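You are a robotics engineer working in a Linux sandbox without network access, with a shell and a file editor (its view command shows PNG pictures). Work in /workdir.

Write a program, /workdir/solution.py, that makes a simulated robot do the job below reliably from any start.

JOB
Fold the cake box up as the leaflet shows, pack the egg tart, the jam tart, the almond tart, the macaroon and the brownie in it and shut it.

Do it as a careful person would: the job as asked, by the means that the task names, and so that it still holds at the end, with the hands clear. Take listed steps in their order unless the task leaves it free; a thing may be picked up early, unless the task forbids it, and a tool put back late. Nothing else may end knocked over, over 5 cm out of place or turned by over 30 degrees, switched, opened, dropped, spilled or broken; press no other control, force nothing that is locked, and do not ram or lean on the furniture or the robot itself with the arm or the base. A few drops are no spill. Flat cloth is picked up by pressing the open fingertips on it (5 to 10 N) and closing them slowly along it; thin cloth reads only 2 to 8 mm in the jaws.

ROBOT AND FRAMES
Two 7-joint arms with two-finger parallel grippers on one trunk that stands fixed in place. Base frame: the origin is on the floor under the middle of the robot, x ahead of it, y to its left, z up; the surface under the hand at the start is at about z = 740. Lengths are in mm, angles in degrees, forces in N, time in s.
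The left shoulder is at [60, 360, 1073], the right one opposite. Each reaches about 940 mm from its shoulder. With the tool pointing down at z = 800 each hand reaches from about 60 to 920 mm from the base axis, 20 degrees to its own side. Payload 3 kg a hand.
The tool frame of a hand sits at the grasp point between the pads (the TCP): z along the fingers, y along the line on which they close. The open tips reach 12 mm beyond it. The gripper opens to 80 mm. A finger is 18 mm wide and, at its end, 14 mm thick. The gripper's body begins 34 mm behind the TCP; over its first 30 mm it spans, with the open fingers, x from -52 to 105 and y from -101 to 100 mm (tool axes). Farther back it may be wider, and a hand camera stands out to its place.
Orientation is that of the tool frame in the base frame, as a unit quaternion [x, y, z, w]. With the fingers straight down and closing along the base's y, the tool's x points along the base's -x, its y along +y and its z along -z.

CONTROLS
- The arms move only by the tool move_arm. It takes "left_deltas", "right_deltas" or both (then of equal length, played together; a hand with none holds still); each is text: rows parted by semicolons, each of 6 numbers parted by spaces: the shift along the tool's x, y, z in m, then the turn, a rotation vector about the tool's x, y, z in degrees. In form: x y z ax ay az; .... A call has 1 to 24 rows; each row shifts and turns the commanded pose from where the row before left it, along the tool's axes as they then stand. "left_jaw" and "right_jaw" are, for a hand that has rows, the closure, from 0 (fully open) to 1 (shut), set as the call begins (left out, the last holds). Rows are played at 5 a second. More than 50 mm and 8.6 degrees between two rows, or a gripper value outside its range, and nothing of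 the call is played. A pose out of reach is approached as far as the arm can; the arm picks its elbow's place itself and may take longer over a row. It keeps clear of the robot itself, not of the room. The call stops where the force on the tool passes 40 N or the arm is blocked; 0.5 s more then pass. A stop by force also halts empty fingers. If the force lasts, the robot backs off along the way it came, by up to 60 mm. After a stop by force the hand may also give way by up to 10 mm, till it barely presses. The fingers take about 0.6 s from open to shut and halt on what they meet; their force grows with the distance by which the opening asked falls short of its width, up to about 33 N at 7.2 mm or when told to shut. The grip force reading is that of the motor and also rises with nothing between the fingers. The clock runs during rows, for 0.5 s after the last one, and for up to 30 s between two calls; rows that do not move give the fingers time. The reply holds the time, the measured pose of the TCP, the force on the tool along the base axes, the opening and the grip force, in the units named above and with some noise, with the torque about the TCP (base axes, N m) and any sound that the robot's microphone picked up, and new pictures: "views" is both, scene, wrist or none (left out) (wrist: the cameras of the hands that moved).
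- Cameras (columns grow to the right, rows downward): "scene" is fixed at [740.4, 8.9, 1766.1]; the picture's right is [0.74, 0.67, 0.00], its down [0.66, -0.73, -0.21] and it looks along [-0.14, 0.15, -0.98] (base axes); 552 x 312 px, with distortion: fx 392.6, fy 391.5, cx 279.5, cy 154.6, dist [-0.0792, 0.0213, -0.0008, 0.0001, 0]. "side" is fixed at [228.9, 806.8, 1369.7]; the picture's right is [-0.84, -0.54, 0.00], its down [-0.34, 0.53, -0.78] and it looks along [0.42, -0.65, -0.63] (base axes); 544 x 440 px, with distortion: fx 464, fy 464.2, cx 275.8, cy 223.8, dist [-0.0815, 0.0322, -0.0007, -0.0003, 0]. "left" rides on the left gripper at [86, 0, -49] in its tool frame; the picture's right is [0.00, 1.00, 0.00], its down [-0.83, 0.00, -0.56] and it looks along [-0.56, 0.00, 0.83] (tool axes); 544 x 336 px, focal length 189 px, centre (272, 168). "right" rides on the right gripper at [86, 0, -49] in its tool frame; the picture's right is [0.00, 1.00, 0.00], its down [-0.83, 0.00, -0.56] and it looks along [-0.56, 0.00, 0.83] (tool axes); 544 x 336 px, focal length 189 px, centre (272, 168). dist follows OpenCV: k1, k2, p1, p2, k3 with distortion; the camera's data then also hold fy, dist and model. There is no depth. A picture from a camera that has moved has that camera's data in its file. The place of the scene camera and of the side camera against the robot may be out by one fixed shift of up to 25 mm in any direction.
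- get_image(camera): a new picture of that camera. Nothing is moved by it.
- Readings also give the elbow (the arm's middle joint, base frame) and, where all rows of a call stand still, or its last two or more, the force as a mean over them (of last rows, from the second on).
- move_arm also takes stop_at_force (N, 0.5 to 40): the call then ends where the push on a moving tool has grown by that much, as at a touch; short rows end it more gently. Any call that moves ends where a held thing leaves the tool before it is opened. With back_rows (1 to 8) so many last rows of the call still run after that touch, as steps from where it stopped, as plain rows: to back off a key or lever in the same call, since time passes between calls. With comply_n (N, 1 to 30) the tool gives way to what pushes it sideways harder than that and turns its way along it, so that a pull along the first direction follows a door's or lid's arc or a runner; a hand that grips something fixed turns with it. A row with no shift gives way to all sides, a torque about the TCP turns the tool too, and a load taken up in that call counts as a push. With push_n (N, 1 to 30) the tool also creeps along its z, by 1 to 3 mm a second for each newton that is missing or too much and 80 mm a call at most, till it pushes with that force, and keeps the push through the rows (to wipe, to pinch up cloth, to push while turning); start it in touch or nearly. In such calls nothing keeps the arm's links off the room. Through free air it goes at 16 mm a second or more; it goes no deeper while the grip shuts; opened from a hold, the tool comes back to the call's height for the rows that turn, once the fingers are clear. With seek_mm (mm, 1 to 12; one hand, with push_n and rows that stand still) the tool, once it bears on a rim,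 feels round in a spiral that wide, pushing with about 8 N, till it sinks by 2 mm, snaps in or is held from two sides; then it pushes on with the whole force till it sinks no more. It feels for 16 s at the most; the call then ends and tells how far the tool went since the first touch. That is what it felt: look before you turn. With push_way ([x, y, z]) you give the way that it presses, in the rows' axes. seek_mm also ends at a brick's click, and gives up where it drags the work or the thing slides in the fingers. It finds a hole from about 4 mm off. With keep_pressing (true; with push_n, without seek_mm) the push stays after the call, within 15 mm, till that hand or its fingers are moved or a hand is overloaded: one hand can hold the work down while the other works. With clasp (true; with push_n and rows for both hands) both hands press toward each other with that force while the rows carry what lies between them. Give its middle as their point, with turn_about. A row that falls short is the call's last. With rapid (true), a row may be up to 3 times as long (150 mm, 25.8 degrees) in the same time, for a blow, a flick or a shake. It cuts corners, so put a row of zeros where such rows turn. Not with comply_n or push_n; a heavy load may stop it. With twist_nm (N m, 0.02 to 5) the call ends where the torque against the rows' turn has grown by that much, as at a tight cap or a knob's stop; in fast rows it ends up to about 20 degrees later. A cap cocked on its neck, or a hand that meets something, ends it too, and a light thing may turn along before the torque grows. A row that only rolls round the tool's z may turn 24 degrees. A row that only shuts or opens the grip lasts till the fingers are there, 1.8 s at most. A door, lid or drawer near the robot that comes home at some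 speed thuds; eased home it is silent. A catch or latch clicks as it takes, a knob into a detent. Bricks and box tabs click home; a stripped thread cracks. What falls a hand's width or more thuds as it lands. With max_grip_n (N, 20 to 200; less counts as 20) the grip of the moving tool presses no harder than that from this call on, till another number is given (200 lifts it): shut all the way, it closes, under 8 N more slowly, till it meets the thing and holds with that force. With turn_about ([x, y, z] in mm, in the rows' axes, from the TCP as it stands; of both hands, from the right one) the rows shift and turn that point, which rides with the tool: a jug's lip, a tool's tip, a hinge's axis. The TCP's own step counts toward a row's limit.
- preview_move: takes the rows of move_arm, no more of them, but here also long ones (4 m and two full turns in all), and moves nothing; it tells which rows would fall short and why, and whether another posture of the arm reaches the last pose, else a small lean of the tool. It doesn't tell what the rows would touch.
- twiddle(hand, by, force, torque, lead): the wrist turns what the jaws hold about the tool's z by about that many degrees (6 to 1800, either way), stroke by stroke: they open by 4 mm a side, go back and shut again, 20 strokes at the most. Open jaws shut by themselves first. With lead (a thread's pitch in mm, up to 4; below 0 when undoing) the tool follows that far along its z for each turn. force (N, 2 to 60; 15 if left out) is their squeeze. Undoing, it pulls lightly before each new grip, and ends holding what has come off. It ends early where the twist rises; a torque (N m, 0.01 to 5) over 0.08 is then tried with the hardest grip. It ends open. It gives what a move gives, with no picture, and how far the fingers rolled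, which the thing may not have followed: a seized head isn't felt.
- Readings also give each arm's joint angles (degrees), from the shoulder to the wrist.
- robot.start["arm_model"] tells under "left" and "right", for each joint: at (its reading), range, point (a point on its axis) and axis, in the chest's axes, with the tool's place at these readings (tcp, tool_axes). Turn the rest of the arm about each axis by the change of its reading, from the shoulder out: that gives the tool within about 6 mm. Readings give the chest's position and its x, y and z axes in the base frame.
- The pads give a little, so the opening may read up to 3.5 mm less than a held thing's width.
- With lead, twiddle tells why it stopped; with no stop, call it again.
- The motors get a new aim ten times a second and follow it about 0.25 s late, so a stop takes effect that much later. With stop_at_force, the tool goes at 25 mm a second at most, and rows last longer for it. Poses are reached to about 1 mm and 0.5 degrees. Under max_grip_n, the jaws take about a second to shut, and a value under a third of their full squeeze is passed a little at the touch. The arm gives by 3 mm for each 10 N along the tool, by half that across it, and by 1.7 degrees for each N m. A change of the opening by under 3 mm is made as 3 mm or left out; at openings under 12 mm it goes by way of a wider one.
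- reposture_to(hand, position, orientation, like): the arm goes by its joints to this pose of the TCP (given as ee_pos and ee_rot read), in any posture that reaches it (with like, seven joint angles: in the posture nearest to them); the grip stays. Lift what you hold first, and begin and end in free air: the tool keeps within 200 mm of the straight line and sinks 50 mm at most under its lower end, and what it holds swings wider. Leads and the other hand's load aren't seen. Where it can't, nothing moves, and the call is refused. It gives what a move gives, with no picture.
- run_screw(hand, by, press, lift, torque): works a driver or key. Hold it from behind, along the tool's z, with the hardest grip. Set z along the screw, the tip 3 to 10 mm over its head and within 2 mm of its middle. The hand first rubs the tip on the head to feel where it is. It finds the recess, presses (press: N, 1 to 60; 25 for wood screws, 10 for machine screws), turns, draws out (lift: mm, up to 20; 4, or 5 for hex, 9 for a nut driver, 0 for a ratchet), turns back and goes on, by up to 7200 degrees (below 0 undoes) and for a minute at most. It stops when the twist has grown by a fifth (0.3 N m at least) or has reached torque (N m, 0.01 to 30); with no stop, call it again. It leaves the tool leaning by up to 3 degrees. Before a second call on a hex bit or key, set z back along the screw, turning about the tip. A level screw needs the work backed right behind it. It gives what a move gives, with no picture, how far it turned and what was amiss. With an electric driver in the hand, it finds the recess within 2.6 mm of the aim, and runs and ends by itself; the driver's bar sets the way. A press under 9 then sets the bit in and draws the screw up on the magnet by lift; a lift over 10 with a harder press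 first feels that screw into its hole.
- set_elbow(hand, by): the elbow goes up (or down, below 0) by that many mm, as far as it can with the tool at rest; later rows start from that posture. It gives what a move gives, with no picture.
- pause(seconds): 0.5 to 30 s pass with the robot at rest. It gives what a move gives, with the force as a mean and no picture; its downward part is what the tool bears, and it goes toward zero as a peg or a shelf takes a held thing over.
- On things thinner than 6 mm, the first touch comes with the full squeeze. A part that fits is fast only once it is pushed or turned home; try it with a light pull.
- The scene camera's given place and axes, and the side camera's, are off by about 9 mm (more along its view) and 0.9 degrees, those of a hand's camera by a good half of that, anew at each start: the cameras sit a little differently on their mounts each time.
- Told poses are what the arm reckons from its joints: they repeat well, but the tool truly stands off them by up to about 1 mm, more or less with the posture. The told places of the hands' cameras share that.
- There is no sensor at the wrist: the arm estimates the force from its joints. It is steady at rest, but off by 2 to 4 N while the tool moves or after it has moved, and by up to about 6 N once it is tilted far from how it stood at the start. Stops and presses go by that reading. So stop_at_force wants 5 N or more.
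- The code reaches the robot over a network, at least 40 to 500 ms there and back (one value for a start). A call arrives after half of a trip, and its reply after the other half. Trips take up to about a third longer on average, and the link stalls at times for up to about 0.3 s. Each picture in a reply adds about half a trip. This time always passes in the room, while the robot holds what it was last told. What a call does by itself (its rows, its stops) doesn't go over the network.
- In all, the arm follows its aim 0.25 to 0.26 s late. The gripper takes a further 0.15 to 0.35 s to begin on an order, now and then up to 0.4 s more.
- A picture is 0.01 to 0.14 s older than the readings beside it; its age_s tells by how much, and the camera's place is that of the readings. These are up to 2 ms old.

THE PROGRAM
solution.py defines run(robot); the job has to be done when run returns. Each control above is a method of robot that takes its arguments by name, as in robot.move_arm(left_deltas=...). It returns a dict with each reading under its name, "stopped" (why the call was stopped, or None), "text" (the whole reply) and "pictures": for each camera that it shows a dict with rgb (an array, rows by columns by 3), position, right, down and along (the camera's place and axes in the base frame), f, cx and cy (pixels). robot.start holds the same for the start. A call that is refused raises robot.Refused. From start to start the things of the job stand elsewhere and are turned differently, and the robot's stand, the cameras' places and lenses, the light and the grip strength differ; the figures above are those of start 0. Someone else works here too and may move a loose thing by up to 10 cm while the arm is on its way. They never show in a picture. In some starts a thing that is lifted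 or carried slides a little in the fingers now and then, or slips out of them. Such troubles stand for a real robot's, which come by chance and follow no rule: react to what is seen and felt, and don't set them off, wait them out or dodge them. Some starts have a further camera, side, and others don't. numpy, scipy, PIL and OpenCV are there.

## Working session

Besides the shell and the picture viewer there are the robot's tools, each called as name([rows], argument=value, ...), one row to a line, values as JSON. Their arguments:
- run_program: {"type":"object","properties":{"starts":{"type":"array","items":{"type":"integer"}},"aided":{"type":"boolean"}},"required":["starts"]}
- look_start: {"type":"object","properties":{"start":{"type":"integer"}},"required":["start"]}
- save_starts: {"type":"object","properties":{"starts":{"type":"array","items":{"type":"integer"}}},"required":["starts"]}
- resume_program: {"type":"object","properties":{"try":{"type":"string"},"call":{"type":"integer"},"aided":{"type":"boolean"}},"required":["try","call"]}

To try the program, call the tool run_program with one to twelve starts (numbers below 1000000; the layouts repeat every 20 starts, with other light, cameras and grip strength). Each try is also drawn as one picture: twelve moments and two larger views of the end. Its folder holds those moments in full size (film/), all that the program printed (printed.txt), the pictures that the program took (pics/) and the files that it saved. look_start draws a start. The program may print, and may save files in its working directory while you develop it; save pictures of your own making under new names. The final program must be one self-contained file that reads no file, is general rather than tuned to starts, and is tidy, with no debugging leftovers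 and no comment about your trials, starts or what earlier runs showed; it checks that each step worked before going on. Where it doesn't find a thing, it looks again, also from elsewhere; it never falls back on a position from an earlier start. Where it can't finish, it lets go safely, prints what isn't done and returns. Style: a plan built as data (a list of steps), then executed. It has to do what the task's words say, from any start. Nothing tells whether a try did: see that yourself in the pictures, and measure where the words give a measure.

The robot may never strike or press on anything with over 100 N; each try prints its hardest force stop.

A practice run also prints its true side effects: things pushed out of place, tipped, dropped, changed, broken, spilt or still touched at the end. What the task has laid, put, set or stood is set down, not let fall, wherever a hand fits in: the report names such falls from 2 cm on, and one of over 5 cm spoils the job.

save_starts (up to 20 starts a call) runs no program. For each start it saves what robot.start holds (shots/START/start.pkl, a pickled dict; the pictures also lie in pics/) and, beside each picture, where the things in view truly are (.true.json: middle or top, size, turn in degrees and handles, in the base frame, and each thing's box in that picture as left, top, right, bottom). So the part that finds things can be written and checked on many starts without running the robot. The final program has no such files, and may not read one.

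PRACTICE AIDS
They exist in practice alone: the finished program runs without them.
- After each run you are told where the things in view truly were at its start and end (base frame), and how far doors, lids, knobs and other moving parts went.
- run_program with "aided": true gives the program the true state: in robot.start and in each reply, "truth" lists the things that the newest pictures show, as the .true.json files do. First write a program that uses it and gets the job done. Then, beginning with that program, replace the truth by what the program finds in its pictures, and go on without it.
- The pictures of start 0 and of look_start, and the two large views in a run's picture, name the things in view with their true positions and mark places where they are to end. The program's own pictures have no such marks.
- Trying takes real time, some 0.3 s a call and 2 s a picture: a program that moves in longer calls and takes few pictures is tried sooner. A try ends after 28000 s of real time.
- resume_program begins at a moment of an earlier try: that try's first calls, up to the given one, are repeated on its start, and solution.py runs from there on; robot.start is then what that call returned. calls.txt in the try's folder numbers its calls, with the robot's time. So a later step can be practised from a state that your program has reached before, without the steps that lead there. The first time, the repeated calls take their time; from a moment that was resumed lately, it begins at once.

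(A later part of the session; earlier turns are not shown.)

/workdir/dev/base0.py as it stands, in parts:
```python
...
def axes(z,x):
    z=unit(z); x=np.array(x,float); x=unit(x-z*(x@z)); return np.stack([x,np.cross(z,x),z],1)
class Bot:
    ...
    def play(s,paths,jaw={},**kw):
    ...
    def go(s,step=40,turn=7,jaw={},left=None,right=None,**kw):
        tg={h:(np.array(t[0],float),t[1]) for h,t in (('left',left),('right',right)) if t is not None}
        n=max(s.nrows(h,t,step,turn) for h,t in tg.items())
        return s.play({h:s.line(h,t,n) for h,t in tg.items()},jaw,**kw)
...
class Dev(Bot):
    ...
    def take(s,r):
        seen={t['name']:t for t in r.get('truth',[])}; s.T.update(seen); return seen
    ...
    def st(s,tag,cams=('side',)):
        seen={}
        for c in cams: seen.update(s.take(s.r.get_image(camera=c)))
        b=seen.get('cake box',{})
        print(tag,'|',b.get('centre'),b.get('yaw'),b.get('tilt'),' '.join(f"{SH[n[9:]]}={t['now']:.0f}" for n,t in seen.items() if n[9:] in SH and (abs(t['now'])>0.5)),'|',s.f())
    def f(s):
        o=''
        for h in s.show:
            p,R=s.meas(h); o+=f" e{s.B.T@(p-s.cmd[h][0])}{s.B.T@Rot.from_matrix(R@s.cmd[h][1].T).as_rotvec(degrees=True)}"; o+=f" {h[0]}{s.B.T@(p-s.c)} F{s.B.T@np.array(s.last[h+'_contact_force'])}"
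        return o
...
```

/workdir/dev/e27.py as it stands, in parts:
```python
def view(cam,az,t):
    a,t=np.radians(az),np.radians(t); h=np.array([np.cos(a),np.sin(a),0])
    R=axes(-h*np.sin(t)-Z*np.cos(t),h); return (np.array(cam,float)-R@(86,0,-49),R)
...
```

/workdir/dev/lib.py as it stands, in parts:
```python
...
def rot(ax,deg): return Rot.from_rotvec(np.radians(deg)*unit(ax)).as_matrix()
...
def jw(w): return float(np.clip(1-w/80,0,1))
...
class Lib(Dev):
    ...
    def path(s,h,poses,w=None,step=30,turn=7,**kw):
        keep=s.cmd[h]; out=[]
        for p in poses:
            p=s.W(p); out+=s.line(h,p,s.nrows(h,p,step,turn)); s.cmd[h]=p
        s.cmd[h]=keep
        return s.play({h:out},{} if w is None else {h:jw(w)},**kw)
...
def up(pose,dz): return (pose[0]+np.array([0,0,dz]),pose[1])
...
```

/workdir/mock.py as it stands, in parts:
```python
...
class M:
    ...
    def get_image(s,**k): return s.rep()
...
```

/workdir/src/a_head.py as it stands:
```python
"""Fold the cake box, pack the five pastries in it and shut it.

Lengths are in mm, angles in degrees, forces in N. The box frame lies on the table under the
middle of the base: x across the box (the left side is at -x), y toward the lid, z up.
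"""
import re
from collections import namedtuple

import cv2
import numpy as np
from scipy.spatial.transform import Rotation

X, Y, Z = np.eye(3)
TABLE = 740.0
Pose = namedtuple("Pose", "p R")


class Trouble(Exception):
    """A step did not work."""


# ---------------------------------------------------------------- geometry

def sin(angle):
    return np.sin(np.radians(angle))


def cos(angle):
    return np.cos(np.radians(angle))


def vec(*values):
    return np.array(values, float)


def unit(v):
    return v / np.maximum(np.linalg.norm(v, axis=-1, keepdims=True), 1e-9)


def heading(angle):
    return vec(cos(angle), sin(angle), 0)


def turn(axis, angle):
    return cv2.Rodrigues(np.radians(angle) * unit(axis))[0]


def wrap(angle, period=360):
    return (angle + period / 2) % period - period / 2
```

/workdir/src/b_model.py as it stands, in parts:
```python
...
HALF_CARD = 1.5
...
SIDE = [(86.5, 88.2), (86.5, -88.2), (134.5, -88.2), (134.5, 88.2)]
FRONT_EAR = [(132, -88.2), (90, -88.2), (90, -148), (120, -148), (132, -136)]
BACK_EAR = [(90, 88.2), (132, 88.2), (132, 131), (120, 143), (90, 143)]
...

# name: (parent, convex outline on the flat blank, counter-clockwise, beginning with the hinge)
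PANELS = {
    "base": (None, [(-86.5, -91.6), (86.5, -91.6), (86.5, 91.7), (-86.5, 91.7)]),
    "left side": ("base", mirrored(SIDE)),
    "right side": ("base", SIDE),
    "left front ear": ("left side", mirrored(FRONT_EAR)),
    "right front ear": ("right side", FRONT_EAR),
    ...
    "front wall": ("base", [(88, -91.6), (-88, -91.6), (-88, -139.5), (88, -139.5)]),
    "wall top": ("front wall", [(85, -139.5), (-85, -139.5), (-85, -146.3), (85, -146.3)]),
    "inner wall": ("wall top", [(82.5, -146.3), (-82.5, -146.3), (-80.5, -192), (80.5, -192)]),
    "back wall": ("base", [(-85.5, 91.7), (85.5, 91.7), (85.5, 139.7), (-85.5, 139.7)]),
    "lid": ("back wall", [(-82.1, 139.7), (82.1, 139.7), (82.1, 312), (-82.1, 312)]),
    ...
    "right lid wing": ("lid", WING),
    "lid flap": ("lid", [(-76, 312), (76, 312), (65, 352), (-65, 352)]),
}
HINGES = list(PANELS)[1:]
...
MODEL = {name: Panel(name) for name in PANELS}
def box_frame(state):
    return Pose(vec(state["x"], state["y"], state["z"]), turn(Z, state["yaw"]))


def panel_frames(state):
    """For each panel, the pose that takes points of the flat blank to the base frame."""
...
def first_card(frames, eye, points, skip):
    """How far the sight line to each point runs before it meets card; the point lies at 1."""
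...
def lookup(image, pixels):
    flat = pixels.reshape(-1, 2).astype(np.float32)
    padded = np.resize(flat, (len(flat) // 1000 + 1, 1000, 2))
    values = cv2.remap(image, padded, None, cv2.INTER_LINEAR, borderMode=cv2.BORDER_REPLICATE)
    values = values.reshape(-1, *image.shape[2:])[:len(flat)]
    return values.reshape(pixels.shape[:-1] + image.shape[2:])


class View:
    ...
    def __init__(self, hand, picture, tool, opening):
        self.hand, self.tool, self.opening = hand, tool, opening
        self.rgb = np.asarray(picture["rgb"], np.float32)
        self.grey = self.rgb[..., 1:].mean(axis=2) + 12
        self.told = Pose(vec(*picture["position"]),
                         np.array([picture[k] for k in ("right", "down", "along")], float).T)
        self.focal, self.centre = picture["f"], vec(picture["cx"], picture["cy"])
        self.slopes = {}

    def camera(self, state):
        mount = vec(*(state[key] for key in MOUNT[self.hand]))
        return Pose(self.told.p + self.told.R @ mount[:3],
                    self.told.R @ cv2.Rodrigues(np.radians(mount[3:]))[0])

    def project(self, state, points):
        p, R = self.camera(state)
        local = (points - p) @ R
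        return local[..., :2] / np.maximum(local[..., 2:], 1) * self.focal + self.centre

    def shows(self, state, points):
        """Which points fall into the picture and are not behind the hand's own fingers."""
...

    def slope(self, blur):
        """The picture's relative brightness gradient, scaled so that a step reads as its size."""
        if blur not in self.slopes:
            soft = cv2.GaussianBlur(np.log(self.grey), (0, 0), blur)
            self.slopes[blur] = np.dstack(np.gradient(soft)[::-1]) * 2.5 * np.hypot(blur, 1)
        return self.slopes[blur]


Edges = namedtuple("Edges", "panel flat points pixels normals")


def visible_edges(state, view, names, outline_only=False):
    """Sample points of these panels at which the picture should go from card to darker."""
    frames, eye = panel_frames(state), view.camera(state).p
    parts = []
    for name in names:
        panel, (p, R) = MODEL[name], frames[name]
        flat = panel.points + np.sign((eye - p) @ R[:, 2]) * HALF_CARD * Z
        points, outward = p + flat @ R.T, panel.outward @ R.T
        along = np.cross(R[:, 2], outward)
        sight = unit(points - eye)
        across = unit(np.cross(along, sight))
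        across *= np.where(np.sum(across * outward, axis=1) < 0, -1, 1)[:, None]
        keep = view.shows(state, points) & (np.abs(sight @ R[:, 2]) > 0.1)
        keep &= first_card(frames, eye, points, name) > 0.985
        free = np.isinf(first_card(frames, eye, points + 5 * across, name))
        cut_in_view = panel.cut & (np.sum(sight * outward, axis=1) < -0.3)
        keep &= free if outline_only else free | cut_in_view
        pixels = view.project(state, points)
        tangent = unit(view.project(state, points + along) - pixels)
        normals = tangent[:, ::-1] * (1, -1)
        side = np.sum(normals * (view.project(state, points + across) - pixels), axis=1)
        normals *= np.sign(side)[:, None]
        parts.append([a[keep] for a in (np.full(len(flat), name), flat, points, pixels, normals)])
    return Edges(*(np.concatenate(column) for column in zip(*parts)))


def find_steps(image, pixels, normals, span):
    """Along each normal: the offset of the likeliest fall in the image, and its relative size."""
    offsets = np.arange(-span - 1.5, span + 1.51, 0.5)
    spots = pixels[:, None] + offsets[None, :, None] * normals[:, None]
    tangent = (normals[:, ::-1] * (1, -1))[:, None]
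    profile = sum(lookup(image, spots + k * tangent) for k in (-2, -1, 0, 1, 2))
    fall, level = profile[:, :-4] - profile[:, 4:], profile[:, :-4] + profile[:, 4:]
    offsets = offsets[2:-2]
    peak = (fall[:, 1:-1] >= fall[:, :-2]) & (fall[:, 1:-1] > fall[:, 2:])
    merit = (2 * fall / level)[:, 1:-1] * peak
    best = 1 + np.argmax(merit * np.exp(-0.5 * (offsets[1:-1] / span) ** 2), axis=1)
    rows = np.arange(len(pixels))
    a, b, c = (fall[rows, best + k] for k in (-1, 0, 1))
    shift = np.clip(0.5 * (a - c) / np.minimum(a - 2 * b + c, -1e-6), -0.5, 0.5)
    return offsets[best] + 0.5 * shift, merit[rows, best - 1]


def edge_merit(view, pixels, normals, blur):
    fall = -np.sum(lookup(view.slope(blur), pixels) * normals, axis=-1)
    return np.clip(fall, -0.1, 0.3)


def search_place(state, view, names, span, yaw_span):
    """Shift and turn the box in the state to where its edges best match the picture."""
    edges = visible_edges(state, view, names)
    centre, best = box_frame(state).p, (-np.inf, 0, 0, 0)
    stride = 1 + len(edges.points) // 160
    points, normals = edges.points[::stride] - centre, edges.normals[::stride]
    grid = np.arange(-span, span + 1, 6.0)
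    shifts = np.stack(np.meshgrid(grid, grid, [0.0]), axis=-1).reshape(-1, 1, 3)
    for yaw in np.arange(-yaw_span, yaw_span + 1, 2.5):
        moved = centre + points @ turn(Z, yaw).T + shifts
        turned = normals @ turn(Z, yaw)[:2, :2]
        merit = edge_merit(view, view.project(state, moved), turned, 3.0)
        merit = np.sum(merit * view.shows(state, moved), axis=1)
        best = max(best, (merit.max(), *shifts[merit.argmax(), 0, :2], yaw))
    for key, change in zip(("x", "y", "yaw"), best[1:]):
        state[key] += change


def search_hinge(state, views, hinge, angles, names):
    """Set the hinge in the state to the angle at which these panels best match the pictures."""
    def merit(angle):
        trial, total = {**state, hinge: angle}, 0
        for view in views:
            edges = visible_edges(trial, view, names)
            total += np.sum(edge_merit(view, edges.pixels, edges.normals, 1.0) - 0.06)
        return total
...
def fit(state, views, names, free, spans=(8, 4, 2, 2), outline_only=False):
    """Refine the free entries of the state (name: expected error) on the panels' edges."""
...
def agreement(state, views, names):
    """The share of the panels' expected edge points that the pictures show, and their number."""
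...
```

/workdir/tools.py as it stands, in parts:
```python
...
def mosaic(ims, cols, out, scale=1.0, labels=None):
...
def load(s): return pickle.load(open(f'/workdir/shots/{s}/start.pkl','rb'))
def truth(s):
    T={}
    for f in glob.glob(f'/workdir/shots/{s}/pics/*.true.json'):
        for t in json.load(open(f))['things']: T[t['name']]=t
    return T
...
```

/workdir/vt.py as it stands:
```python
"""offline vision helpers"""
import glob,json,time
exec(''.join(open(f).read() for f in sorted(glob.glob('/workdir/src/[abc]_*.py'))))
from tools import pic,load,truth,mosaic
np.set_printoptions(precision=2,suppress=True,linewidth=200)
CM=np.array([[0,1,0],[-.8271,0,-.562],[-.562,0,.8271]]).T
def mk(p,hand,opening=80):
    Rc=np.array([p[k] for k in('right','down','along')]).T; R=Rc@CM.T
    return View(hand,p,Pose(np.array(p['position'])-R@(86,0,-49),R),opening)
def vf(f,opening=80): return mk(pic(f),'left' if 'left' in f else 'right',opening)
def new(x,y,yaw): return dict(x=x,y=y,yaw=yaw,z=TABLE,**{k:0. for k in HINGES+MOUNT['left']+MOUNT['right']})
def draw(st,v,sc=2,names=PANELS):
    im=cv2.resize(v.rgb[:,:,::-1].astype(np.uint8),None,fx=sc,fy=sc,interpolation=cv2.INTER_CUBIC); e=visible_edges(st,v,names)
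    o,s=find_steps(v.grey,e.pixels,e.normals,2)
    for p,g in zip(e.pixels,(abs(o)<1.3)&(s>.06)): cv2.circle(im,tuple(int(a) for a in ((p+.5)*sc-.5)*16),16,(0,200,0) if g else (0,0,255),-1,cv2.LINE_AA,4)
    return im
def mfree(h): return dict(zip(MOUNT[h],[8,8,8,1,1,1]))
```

View /workdir/tmp/a.png

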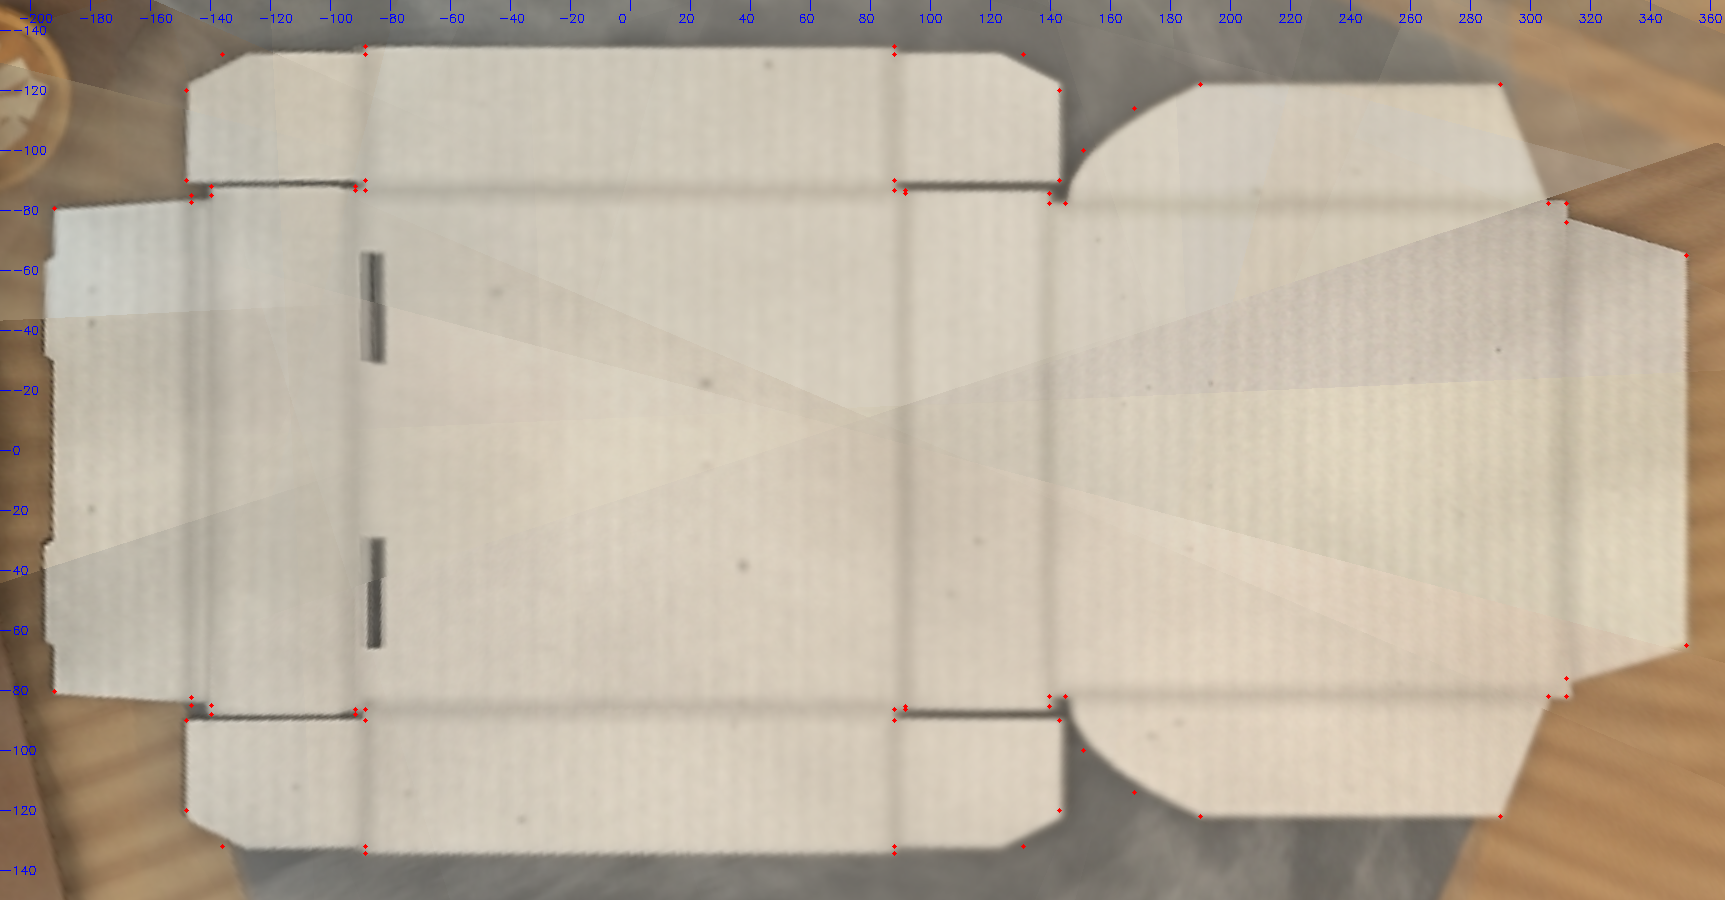

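```bash
cd /workdir; python3 - <<'E'
import numpy as np,cv2
im=np.load('tmp/flat.npy')[:,:,:2].mean(2); sc=3
im=cv2.GaussianBlur(im,(0,0),1.5)
def ex(y,x0,x1):
    o=[]
    for s in(1,-1):
        xs=np.arange(x0,x1,.1); p=np.array([cv2.getRectSubPix(im.astype(np.float32),(1,1),((y+210)*sc,(s*x+150)*sc))[0,0] for x in xs]); d=p[:-10]-p[10:]; o.append(round(xs[5+d.argmax()],1))
    return o
def ey(x,y0,y1):
    o=[]
    for s in(1,-1):
        ys=np.linspace(y0,y1,int(abs(y1-y0)*10)); p=np.array([cv2.getRectSubPix(im.astype(np.float32),(1,1),((y+210)*sc,(s*x+150)*sc))[0,0] for y in ys]); d=p[:-10]-p[10:]; o.append(round(ys[5+d.argmax()],1))
    return o
for y in(-188,-170,-152): print('IW',y,ex(y,70,90))
for y in(-144,-138,-132,-120,-100,-60,0,60,100,118,128,134,140): print('side',y,ex(y,110,145))
for y in(150,154,158,162,166,170,175,180,185,195,240,285,294,298,302,309,316,330,348): print('wing',y,ex(y,60 if y>300 else 88,135))
for x in(0,20,48,72): print('front',x,ey(x,-180,-203),'flap',ey(min(x,55),340,362))
for x in(100,115): print('ears',x,ey(x,-138,-158),ey(x,133,147))
for x in(86,90,94,98): print('wingrear',x,ey(x,165,143.5))
E
```

```text
IW -188 [np.float64(81.5), np.float64(80.5)]
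IW -170 [np.float64(82.5), np.float64(81.8)]
IW -152 [np.float64(83.5), np.float64(83.1)]
side -144 [np.float64(124.9), np.float64(124.2)]
side -138 [np.float64(127.5), np.float64(127.1)]
side -132 [np.float64(131.1), np.float64(129.9)]
side -120 [np.float64(132.8), np.float64(132.2)]
side -100 [np.float64(132.2), np.float64(132.5)]
side -60 [np.float64(134.5), np.float64(134.5)]
side 0 [np.float64(134.5), np.float64(134.5)]
side 60 [np.float64(134.5), np.float64(134.2)]
side 100 [np.float64(132.5), np.float64(132.5)]
side 118 [np.float64(132.5), np.float64(132.5)]
side 128 [np.float64(130.2), np.float64(130.1)]
side 134 [np.float64(127.5), np.float64(127.1)]
side 140 [np.float64(124.2), np.float64(124.1)]
wing 150 [np.float64(93.5), np.float64(94.5)]
wing 154 [np.float64(99.1), np.float64(99.5)]
wing 158 [np.float64(102.5), np.float64(102.9)]
wing 162 [np.float64(106.2), np.float64(106.5)]
wing 166 [np.float64(108.9), np.float64(109.2)]
wing 170 [np.float64(111.5), np.float64(111.8)]
wing 175 [np.float64(114.5), np.float64(114.8)]
wing 180 [np.float64(117.1), np.float64(117.2)]
wing 185 [np.float64(119.5), np.float64(119.5)]
wing 195 [np.float64(122.2), np.float64(122.1)]
wing 240 [np.float64(122.1), np.float64(122.2)]
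wing 285 [np.float64(122.2), np.float64(122.1)]
wing 294 [np.float64(112.9), np.float64(112.5)]
wing 298 [np.float64(102.9), np.float64(103.1)]
wing 302 [np.float64(91.5), np.float64(101.8)]
wing 309 [np.float64(82.5), np.float64(83.5)]
wing 316 [np.float64(76.5), np.float64(76.5)]
wing 330 [np.float64(72.5), np.float64(72.2)]
wing 348 [np.float64(67.5), np.float64(66.8)]
front 0 [np.float64(-192.3), np.float64(-192.3)] flap [np.float64(352.2), np.float64(352.2)]
front 20 [np.float64(-192.2), np.float64(-192.2)] flap [np.float64(352.2), np.float64(352.2)]
front 48 [np.float64(-195.2), np.float64(-195.2)] flap [np.float64(352.2), np.float64(351.9)]
front 72 [np.float64(-192.2), np.float64(-192.5)] flap [np.float64(351.9), np.float64(352.2)]
ears 100 [np.float64(-147.8), np.float64(-147.7)] [np.float64(143.8), np.float64(143.2)]
ears 115 [np.float64(-148.2), np.float64(-147.1)] [np.float64(143.8), np.float64(143.2)]
wingrear 86 [np.float64(146.8), np.float64(146.1)]
wingrear 90 [np.float64(147.8), np.float64(147.2)]
wingrear 94 [np.float64(150.1), np.float64(149.5)]
wingrear 98 [np.float64(153.1), np.float64(152.7)]
```

```bash
cd /workdir; python3 - <<'E'
s=open('src/b_model.py').read()
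a=s.index('FRONT_EAR ='); b=s.index('# name: (parent')
s=s[:a]+'''FRONT_EAR = [(132.5, -88.2), (90, -88.2), (90, -147.8), (122.5, -147.8), (132.5, -128)]
BACK_EAR = [(90, 88.2), (132.5, 88.2), (132.5, 123.5), (122.5, 143.4), (90, 143.4)]
WING = [(82.1, 306), (82.1, 146), (90, 147.5), (99.3, 154), (106.3, 162), (114.6, 175),
        (122.1, 190.5), (122.1, 290)]

'''+s[b:]
s=s.replace('[(85, -139.5), (-85, -139.5), (-85, -146.3), (85, -146.3)]','[(84, -139.5), (-84, -139.5), (-84, -146.3), (84, -146.3)]')
s=s.replace('[(82.5, -146.3), (-82.5, -146.3), (-80.5, -192), (80.5, -192)]','[(83.6, -146.3), (-83.6, -146.3), (-80.8, -192.3), (80.8, -192.3)]')
s=s.replace('[(-85.5, 91.7), (85.5, 91.7), (85.5, 139.7), (-85.5, 139.7)]','[(-86.2, 91.7), (86.2, 91.7), (86.2, 139.7), (-86.2, 139.7)]')
s=s.replace('[(-76, 312), (76, 312), (65, 352), (-65, 352)]','[(-77.7, 312), (77.7, 312), (65.9, 352.1), (-65.9, 352.1)]')
open('src/b_model.py','w').write(s)
E
cat > tmp/t2.py <<'E'
import sys; sys.path.insert(0,'/workdir')
from vt import *
for dc in (0,.5):
  for s in (4,7,12,15):
    fs=[f for f in sorted(glob.glob(f'runs/041_start{s}/pics/*.png')) if 'left' in f or 'right' in f]; V=[vf(f) for f in fs]
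    for v in V: v.centre=v.centre-dc
    T=truth(s)['cake box']; st=new(*T['centre'][:2],T['yaw'])
    fit(st,V[:1],PANELS,dict(x=20,y=20,yaw=5,**mfree('left')),(12,8,4),True)
    for z in (5,.01):
      st['z']=740
      fit(st,V,PANELS,dict(x=20,y=20,yaw=5,z=z,**mfree('left'),**mfree('right')),(16,12,8,4,2,2),True)
      per=[]
      for v in V:
        q=dict(st); fit(q,[v],PANELS,dict(x=5,y=5,yaw=2),(3,2),True); per.append([q[k]-st[k] for k in('x','y','yaw')])
      print(dc,s,np.array([st[k] for k in('x','y','yaw','z')])-[*T['centre'][:2],T['yaw'],740],np.std(per,0),np.abs(per).max(0),round(agreement(st,V,PANELS)[0],3))
E
python3 tmp/t2.py
```

```text
0 4 [-0.34 -0.52 -0.57  1.  ] [0.77 0.42 0.11] [1.97 0.89 0.27] 0.963
0 4 [-0.37 -0.49 -0.57  0.  ] [0.73 0.42 0.11] [1.87 0.84 0.27] 0.964
0 7 [ 1.84 -0.74  0.31  0.69] [0.19 0.49 0.06] [0.33 0.98 0.1 ] 0.977
0 7 [ 1.8  -0.75  0.3   0.  ] [0.2  0.52 0.05] [0.38 1.04 0.09] 0.977
0 12 [-0.74 -0.19 -0.1  -0.59] [0.18 0.99 0.07] [0.33 2.37 0.12] 0.963
0 12 [-0.72 -0.15 -0.11 -0.  ] [0.2  1.04 0.06] [0.33 2.52 0.11] 0.961
0 15 [-0.54 -0.01 -0.48  0.01] [0.15 0.56 0.06] [0.23 1.53 0.11] 0.964
0 15 [-0.54 -0.01 -0.48 -0.  ] [0.15 0.56 0.06] [0.23 1.52 0.12] 0.964
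0.5 4 [-0.3  -0.58 -0.55  1.36] [0.81 0.32 0.1 ] [1.97 0.79 0.31] 0.969
0.5 4 [-0.35 -0.57 -0.56  0.  ] [0.75 0.32 0.1 ] [1.9  0.83 0.3 ] 0.969
0.5 7 [ 1.84 -0.82  0.31  0.77] [0.19 0.47 0.04] [0.42 1.09 0.08] 0.977
0.5 7 [ 1.8  -0.83  0.3   0.  ] [0.2  0.49 0.04] [0.45 1.17 0.06] 0.978
0.5 12 [-0.73 -0.2  -0.09 -0.46] [0.17 0.93 0.05] [0.32 2.18 0.1 ] 0.964
0.5 12 [-0.71 -0.17 -0.1  -0.  ] [0.2  0.95 0.05] [0.3  2.24 0.1 ] 0.966
0.5 15 [-0.53 -0.07 -0.47  0.28] [0.13 0.5  0.04] [0.27 1.42 0.1 ] 0.966
0.5 15 [-0.56 -0.07 -0.47  0.  ] [0.13 0.49 0.04] [0.23 1.39 0.1 ] 0.966
```

```bash
cd /workdir; sed -i 's/vec(picture\["cx"\], picture\["cy"\])$/vec(picture["cx"], picture["cy"]) - 0.5/' src/b_model.py; grep -n "rest\|level\|^up" runs/031_start10/printed.txt runs/032_start10/printed.txt | cut -c1-200 | tail -8; cat > tmp/t3.py <<'E'
import sys; sys.path.insert(0,'/workdir')
from vt import *
st=new(660,58,0); V=[vf(f'runs/031_start10/pics/000_{h}.png') for h in('left','right')]
fit(st,V,PANELS,dict(**mfree('left'),**mfree('right')),(16,12,8,4,2,2),True); print([round(agreement(st,[v],PANELS)[0],2) for v in V])
ims=[]
def t(f,op,x,y,ang,scan):
    v=vf(f'runs/{f[:3]}_start10/pics/{f[4:]}.png',op); q={**st,'x':x,'y':y,**dict(zip(HINGES,ang))}; t0=time.time()
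    fit(q,[v],PANELS,dict(x=5,y=5,yaw=2,**{h:4 for h in HINGES}),(6,4,2,2))
    print(f,np.array([q[k] for k in ['x','y','yaw']+HINGES]).round(0),agreement(q,[v],PANELS),time.time()-t0)
    for h in scan:
        r=dict(q); t0=time.time(); search_hinge(r,[v],h,np.arange(0,130,2.5),[h]); print('  ',h,r[h],round(time.time()-t0,2))
    ims.append(draw(q,v,1.5))
t('031:211_right',0,606,109,[90,83,84,84,84,84,52,60,10,0,0,0,0,0],['right side','right back ear','front wall'])
t('032:298_right',36,606,109,[90,90,90,90,85,81,90,81,98,0,0,0,0,0],['right side','left side','left back ear','right back ear'])
t('035:402_left',67,605,109,[90,90,90,90,85,81,90,81,98,2,3,96,0,0],['left lid wing','lid flap'])
t('035:501_left',67,604,109,[90,90,90,90,85,81,90,81,98,0,3,96,96,101],['left lid wing','right lid wing','lid flap'])
mosaic(ims,2,'tmp/a.png')
E
python3 tmp/t3.py
```

```text
runs/031_start10/printed.txt:6:rest w80g0 | [535.0, 110.0, 749.0] 0.0 9 LS=91 LF=-6 LB=-6 |  e[ 0.2 -0.4  1.3][0.2 0.2 0.3] l[88.7 54.6 42.1] F[ 0.7  0.3 -2. ]
runs/031_start10/printed.txt:9:up w63g0 | [522.0, 109.0, 742.0] 0.0 0 RS=77 RB=-1 RF=-1 LF=-6 LS=80 |  e[-0.4 -0.2  2. ][ 0.1  0.1 -0.1] l[ 70.7  55.1 111.2] F[-0.5 -1.7 -0.8]
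runs/031_start10/printed.txt:23:rest w0g34 | [605.0, 112.0, 741.0] 1.0 0 LS=90 LB=84 IW=29 WT=49 LF=87 FW=52 RB=83 RF=82 |  e[-0.1  0.   0.6][-0.1  0.  -0.1] r[ -40.1 -167.2  129.8] F[-1.   0.  -0.7]
runs/032_start10/printed.txt:3:up w64g0 | [615.0, 108.0, 741.0] 0.0 0 LS=84 LB=-9 LF=-9 RS=76 RB=-1 |  e[-0.4  0.2  0. ][-0.1  0.2  0.3] l[-64.9   0.7 103.1] F[ 0.2  0.3 -1.2]
runs/032_start10/printed.txt:5:up w64g0 | [603.0, 107.0, 742.0] 0.0 0 RS=82 LF=-9 LS=84 |  e[-0.1  0.9  0.1][-0.2  0.1  0.2] l[ 62.5   1.3 103.2] F[-0.6 -1.4 -0.8]
runs/032_start10/printed.txt:19:rest w0g34 | [606.0, 108.0, 741.0] 0.0 0 LS=90 LB=85 IW=16 WT=56 LF=87 FW=52 RB=81 RF=83 |  e[ 0.5  0.4 -0.1][-0.   0.3 -0.1] r[ -39.5 -166.8  129.1] F[-0.4  0.3  2.6]
runs/032_start10/printed.txt:23:level w53g0 | [606.0, 108.0, 741.0] 0.0 0 WT=66 IW=30 FW=91 RF=107 LF=102 |  e[ 0.3 -0.   2.8][ 0.1  0.1 -0.3] r[  0.3 -76.4  62.1] F[ 0.3 -0.4  6.1]
runs/032_start10/printed.txt:34:up w36g0 | [606.0, 109.0, 742.0] 0.0 0 WT=81 IW=98 FW=90 LF=90 RF=90 |  e[ 0.1 -0.1 -1. ][-0.1  0.3  0.1] r[  0.1 -87.8 112.8] F[1.3 2.4 1. ]
[np.float64(0.98), np.float64(0.97)]
031:211_right [605. 108.   1.  91.  80.  84.  84.  84.  84.  51.  65.  15.  -1.  -0.  -0.   0.   0.] (np.float64(0.625), 240) 0.12468123435974121
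   right side 80.0 0.08
   right back ear 87.5 0.07
   front wall 50.0 0.08
032:298_right [606. 109.   1.  87.  88.  90.  90.  86.  81.  88.  81.  98.   2.  -1.   2.   0.   0.] (np.float64(0.9312977099236641), 131) 0.1322469711303711
   right side 127.5 0.09
   left side 22.5 0.07
   left back ear 87.5 0.06
   right back ear 82.5 0.06
035:402_left [606. 110.   0.  88.  90.  90.  90.  85.  81.  90.  81.  98.   1.   2.  96.  -1.   1.] (np.float64(0.9537037037037037), 108) 0.12505269050598145
   left lid wing 57.5 0.07
   lid flap 0.0 0.07
035:501_left [603. 109.  -0.  89.  88.  90.  90.  88.  82.  90.  81.  98.   0.   3.  96.  98. 101.] (np.float64(0.7918781725888325), 197) 0.11252403259277344
   left lid wing 85.0 0.07
   right lid wing 100.0 0.07
   lid flap 112.5 0.07
```

View /workdir/tmp/a.png

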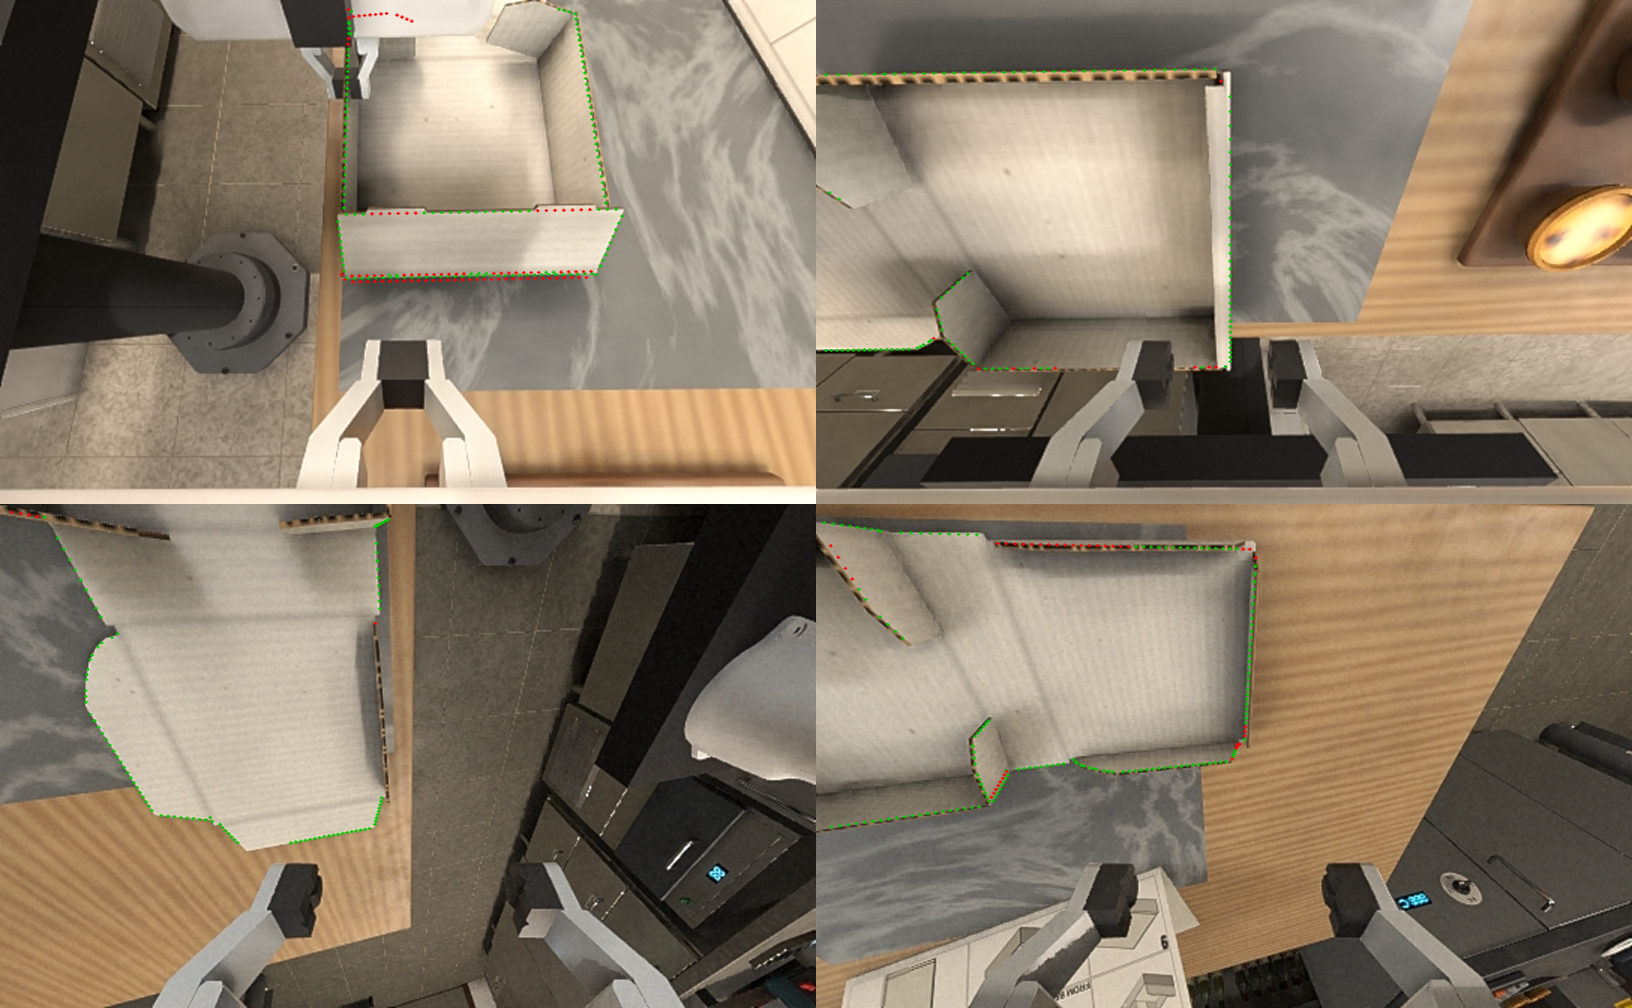

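```bash
cd /workdir; python3 - <<'E'
s=open('src/b_model.py').read()
a=s.index('def visible_edges'); b=s.index('def find_steps')
s=s[:a]+'''def visible_edges(state, view, names, outline_only=False):
    """Sample points of these panels at which the picture should go from card to darker:
    the outline against the table, and the borders of the brown cut edges."""
    frames, eye = panel_frames(state), view.camera(state).p
    parts = []
    for name in names:
        panel, (p, R) = MODEL[name], frames[name]
        face = np.repeat([1.0, -1.0], len(panel.points))[:, None]
        flat = np.tile(panel.points, (2, 1)) + face * HALF_CARD * Z
        points, outward = p + flat @ R.T, np.tile(panel.outward, (2, 1)) @ R.T
        along, sight = np.cross(R[:, 2], outward), unit(points - eye)
        facing = -np.sum(sight * face * R[:, 2], axis=1)
        cut_in_view = np.tile(panel.cut, 2) & (np.sum(sight * outward, axis=1) < -0.35)
        across = unit(np.cross(along, sight))
        darker = np.where(cut_in_view[:, None], -face * R[:, 2], outward)
        across *= np.sign(np.sum(across * darker, axis=1))[:, None]
        probes = np.concatenate([points + k * across for k in (0, 2.5, 5, -3)])
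        here, near, far, behind = first_card(frames, eye, probes, name).reshape(4, -1)
        keep = (facing > 0.12) & np.isinf(near) & np.isinf(far)
        if not outline_only:
            keep |= cut_in_view & ((facing > 0.08) | np.isfinite(behind))
        keep &= (here > 0.985) & view.shows(state, points)
        pixels = view.project(state, points)
        normals = unit(view.project(state, points + along) - pixels)[:, ::-1] * (1, -1)
        side = np.sum(normals * (view.project(state, points + across) - pixels), axis=1)
        normals *= np.sign(side)[:, None]
        parts.append([a[keep] for a in (np.full(len(flat), name), flat, points, pixels, normals)])
    return Edges(*(np.concatenate(column) for column in zip(*parts)))


'''+s[b:]
s=s.replace("self.rgb[..., 1:].mean(axis=2) + 12","self.rgb @ np.float32([0, 0.25, 0.75]) + 12")
s=s.replace("for k in (-2, -1, 0, 1, 2))","for k in np.linspace(-3.5, 3.5, 6))")
s=s.replace('''            total += np.sum(edge_merit(view, edges.pixels, edges.normals, 1.0) - 0.06)''','''            offset, size = find_steps(view.grey, edges.pixels, edges.normals, 1.5)
            total += np.sum(np.minimum(size, 0.4) * np.exp(-0.5 * offset ** 2) - 0.08)''')
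s=s.replace('''    flat = pixels.reshape(-1, 2).astype(np.float32)
''','''    flat = pixels.reshape(-1, 2).astype(np.float32)
''')
a=s.index('def edge_merit'); b=s.index('def search_place')
s=s[:a]+s[b:]
s=s.replace('''        merit = edge_merit(view, view.project(state, moved), turned, 3.0)
        merit = np.sum(merit * view.shows(state, moved), axis=1)''','''        fall = -np.sum(lookup(slope, view.project(state, moved)) * turned, axis=-1)
        merit = np.sum(np.clip(fall, -0.012, 0.035) * view.shows(state, moved), axis=1)''')
s=s.replace('''    centre, best = box_frame(state).p''','''    slope = np.dstack(np.gradient(cv2.GaussianBlur(np.log(view.grey), (0, 0), 3))[::-1])
    centre, best = box_frame(state).p''')
a=s.index('    def slope(self'); b=s.index('Edges = namedtuple')
s=s[:a].rstrip()+'\n\n\n'+s[b:]
s=s.replace("        self.slopes = {}\n","")
open('src/b_model.py','w').write(s)
E
python3 tmp/t3.py
```

```text
[np.float64(0.98), np.float64(0.99)]
031:211_right [606. 108.   1.  91.  80.  84.  84.  84.  83.  52.  66.  15.  -2.  -0.  -1.   0.   0.] (np.float64(0.6341463414634146), 246) 0.14822602272033691
   right side 80.0 0.08
   right back ear 85.0 0.07
   front wall 52.5 0.1
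032:298_right [606. 109.   1.  88.  90.  90.  90.  86.  81.  88.  81.  98.   2.  -1.   2.   0.   0.] (np.float64(0.8994082840236687), 169) 0.11975598335266113
   right side 90.0 0.09
   left side 27.5 0.1
   left back ear 85.0 0.07
   right back ear 105.0 0.07
035:402_left [606. 110.   0.  87.  89.  90.  90.  87.  82.  90.  81.  98.   1.   3.  95.  -1.   1.] (np.float64(0.9090909090909091), 209) 0.11272907257080078
   left lid wing 95.0 0.08
   lid flap 0.0 0.09
035:501_left [606. 108.   0.  86.  91.  90.  90.  83.  83.  90.  81.  98.  -3.   6.  90.  96.  99.] (np.float64(0.897119341563786), 243) 0.12703585624694824
   left lid wing 90.0 0.09
   right lid wing 95.0 0.1
   lid flap 100.0 0.09
```

View /workdir/tmp/a.png

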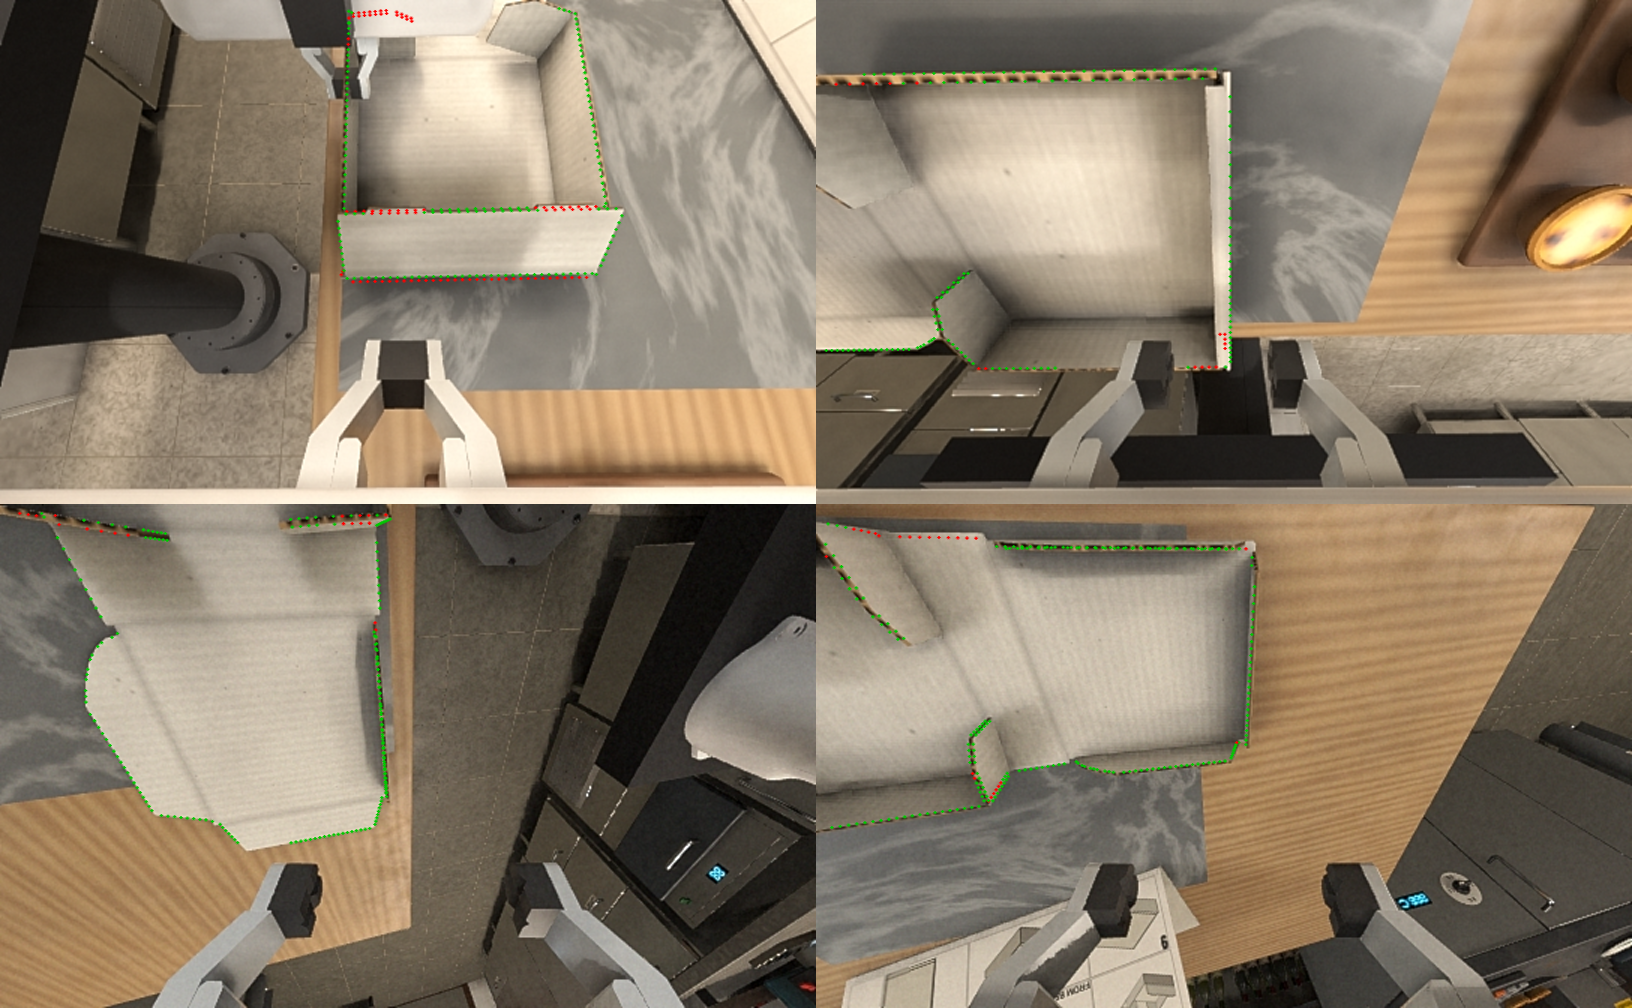

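```bash
cd /workdir; cat > dev/e28.py <<'E'
def run(robot):
    b=Lib(robot); b.take(robot.get_image(camera='scene')); b.take(robot.get_image(camera='right')); h='right'
    extra={626:0,622:1.5,558:3}.get(int(b.c[0]),0); log=open('log.txt','w')
    b.go(left=((500,400,1000),b.cmd['left'][1]))
    for n,w0 in(('egg tart',56.5),('jam tart',56.5),('almond tart',56.5),('macaroon',47),('brownie',43.5)):
        t=b.T[n]; a=(t['yaw']+45)%90-45 if n=='brownie' else 40; R=rot(Z,a)@axes(-Z,-X); c=np.array(t['centre']); P=(np.array([c[0],c[1],772.]),R); print(n,t,file=log)
        b.go(right=up(P,70),jaw={h:jw(w0+10)}); robot.get_image(camera='right'); b.go(right=P,step=15)
        def trial(w):
            b.play({h:[P]*4},{h:jw(w)}); g=b.last['right_grasp_force'],b.last['right_opening']; b.go(right=up(P,12),step=4); r=robot.get_image(camera='right'); b.take(r); z=b.T[n]['centre'][2]-c[2]
            print(n,w,g,b.last['right_grasp_force'],b.last['right_opening'],'dz',z,b.T[n]['centre'],file=log); b.go(right=P,step=4); b.play({h:[P]*3},{h:jw(w0+8)}); return z>8
        for w in np.arange(w0,w0-6,-.75):
            if trial(w): break
        if extra: trial(w-extra)
        b.go(right=up(P,70),step=15)
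    log.close()
E
./mk e28 626 154
```

```text
mock ok 176 calls
```

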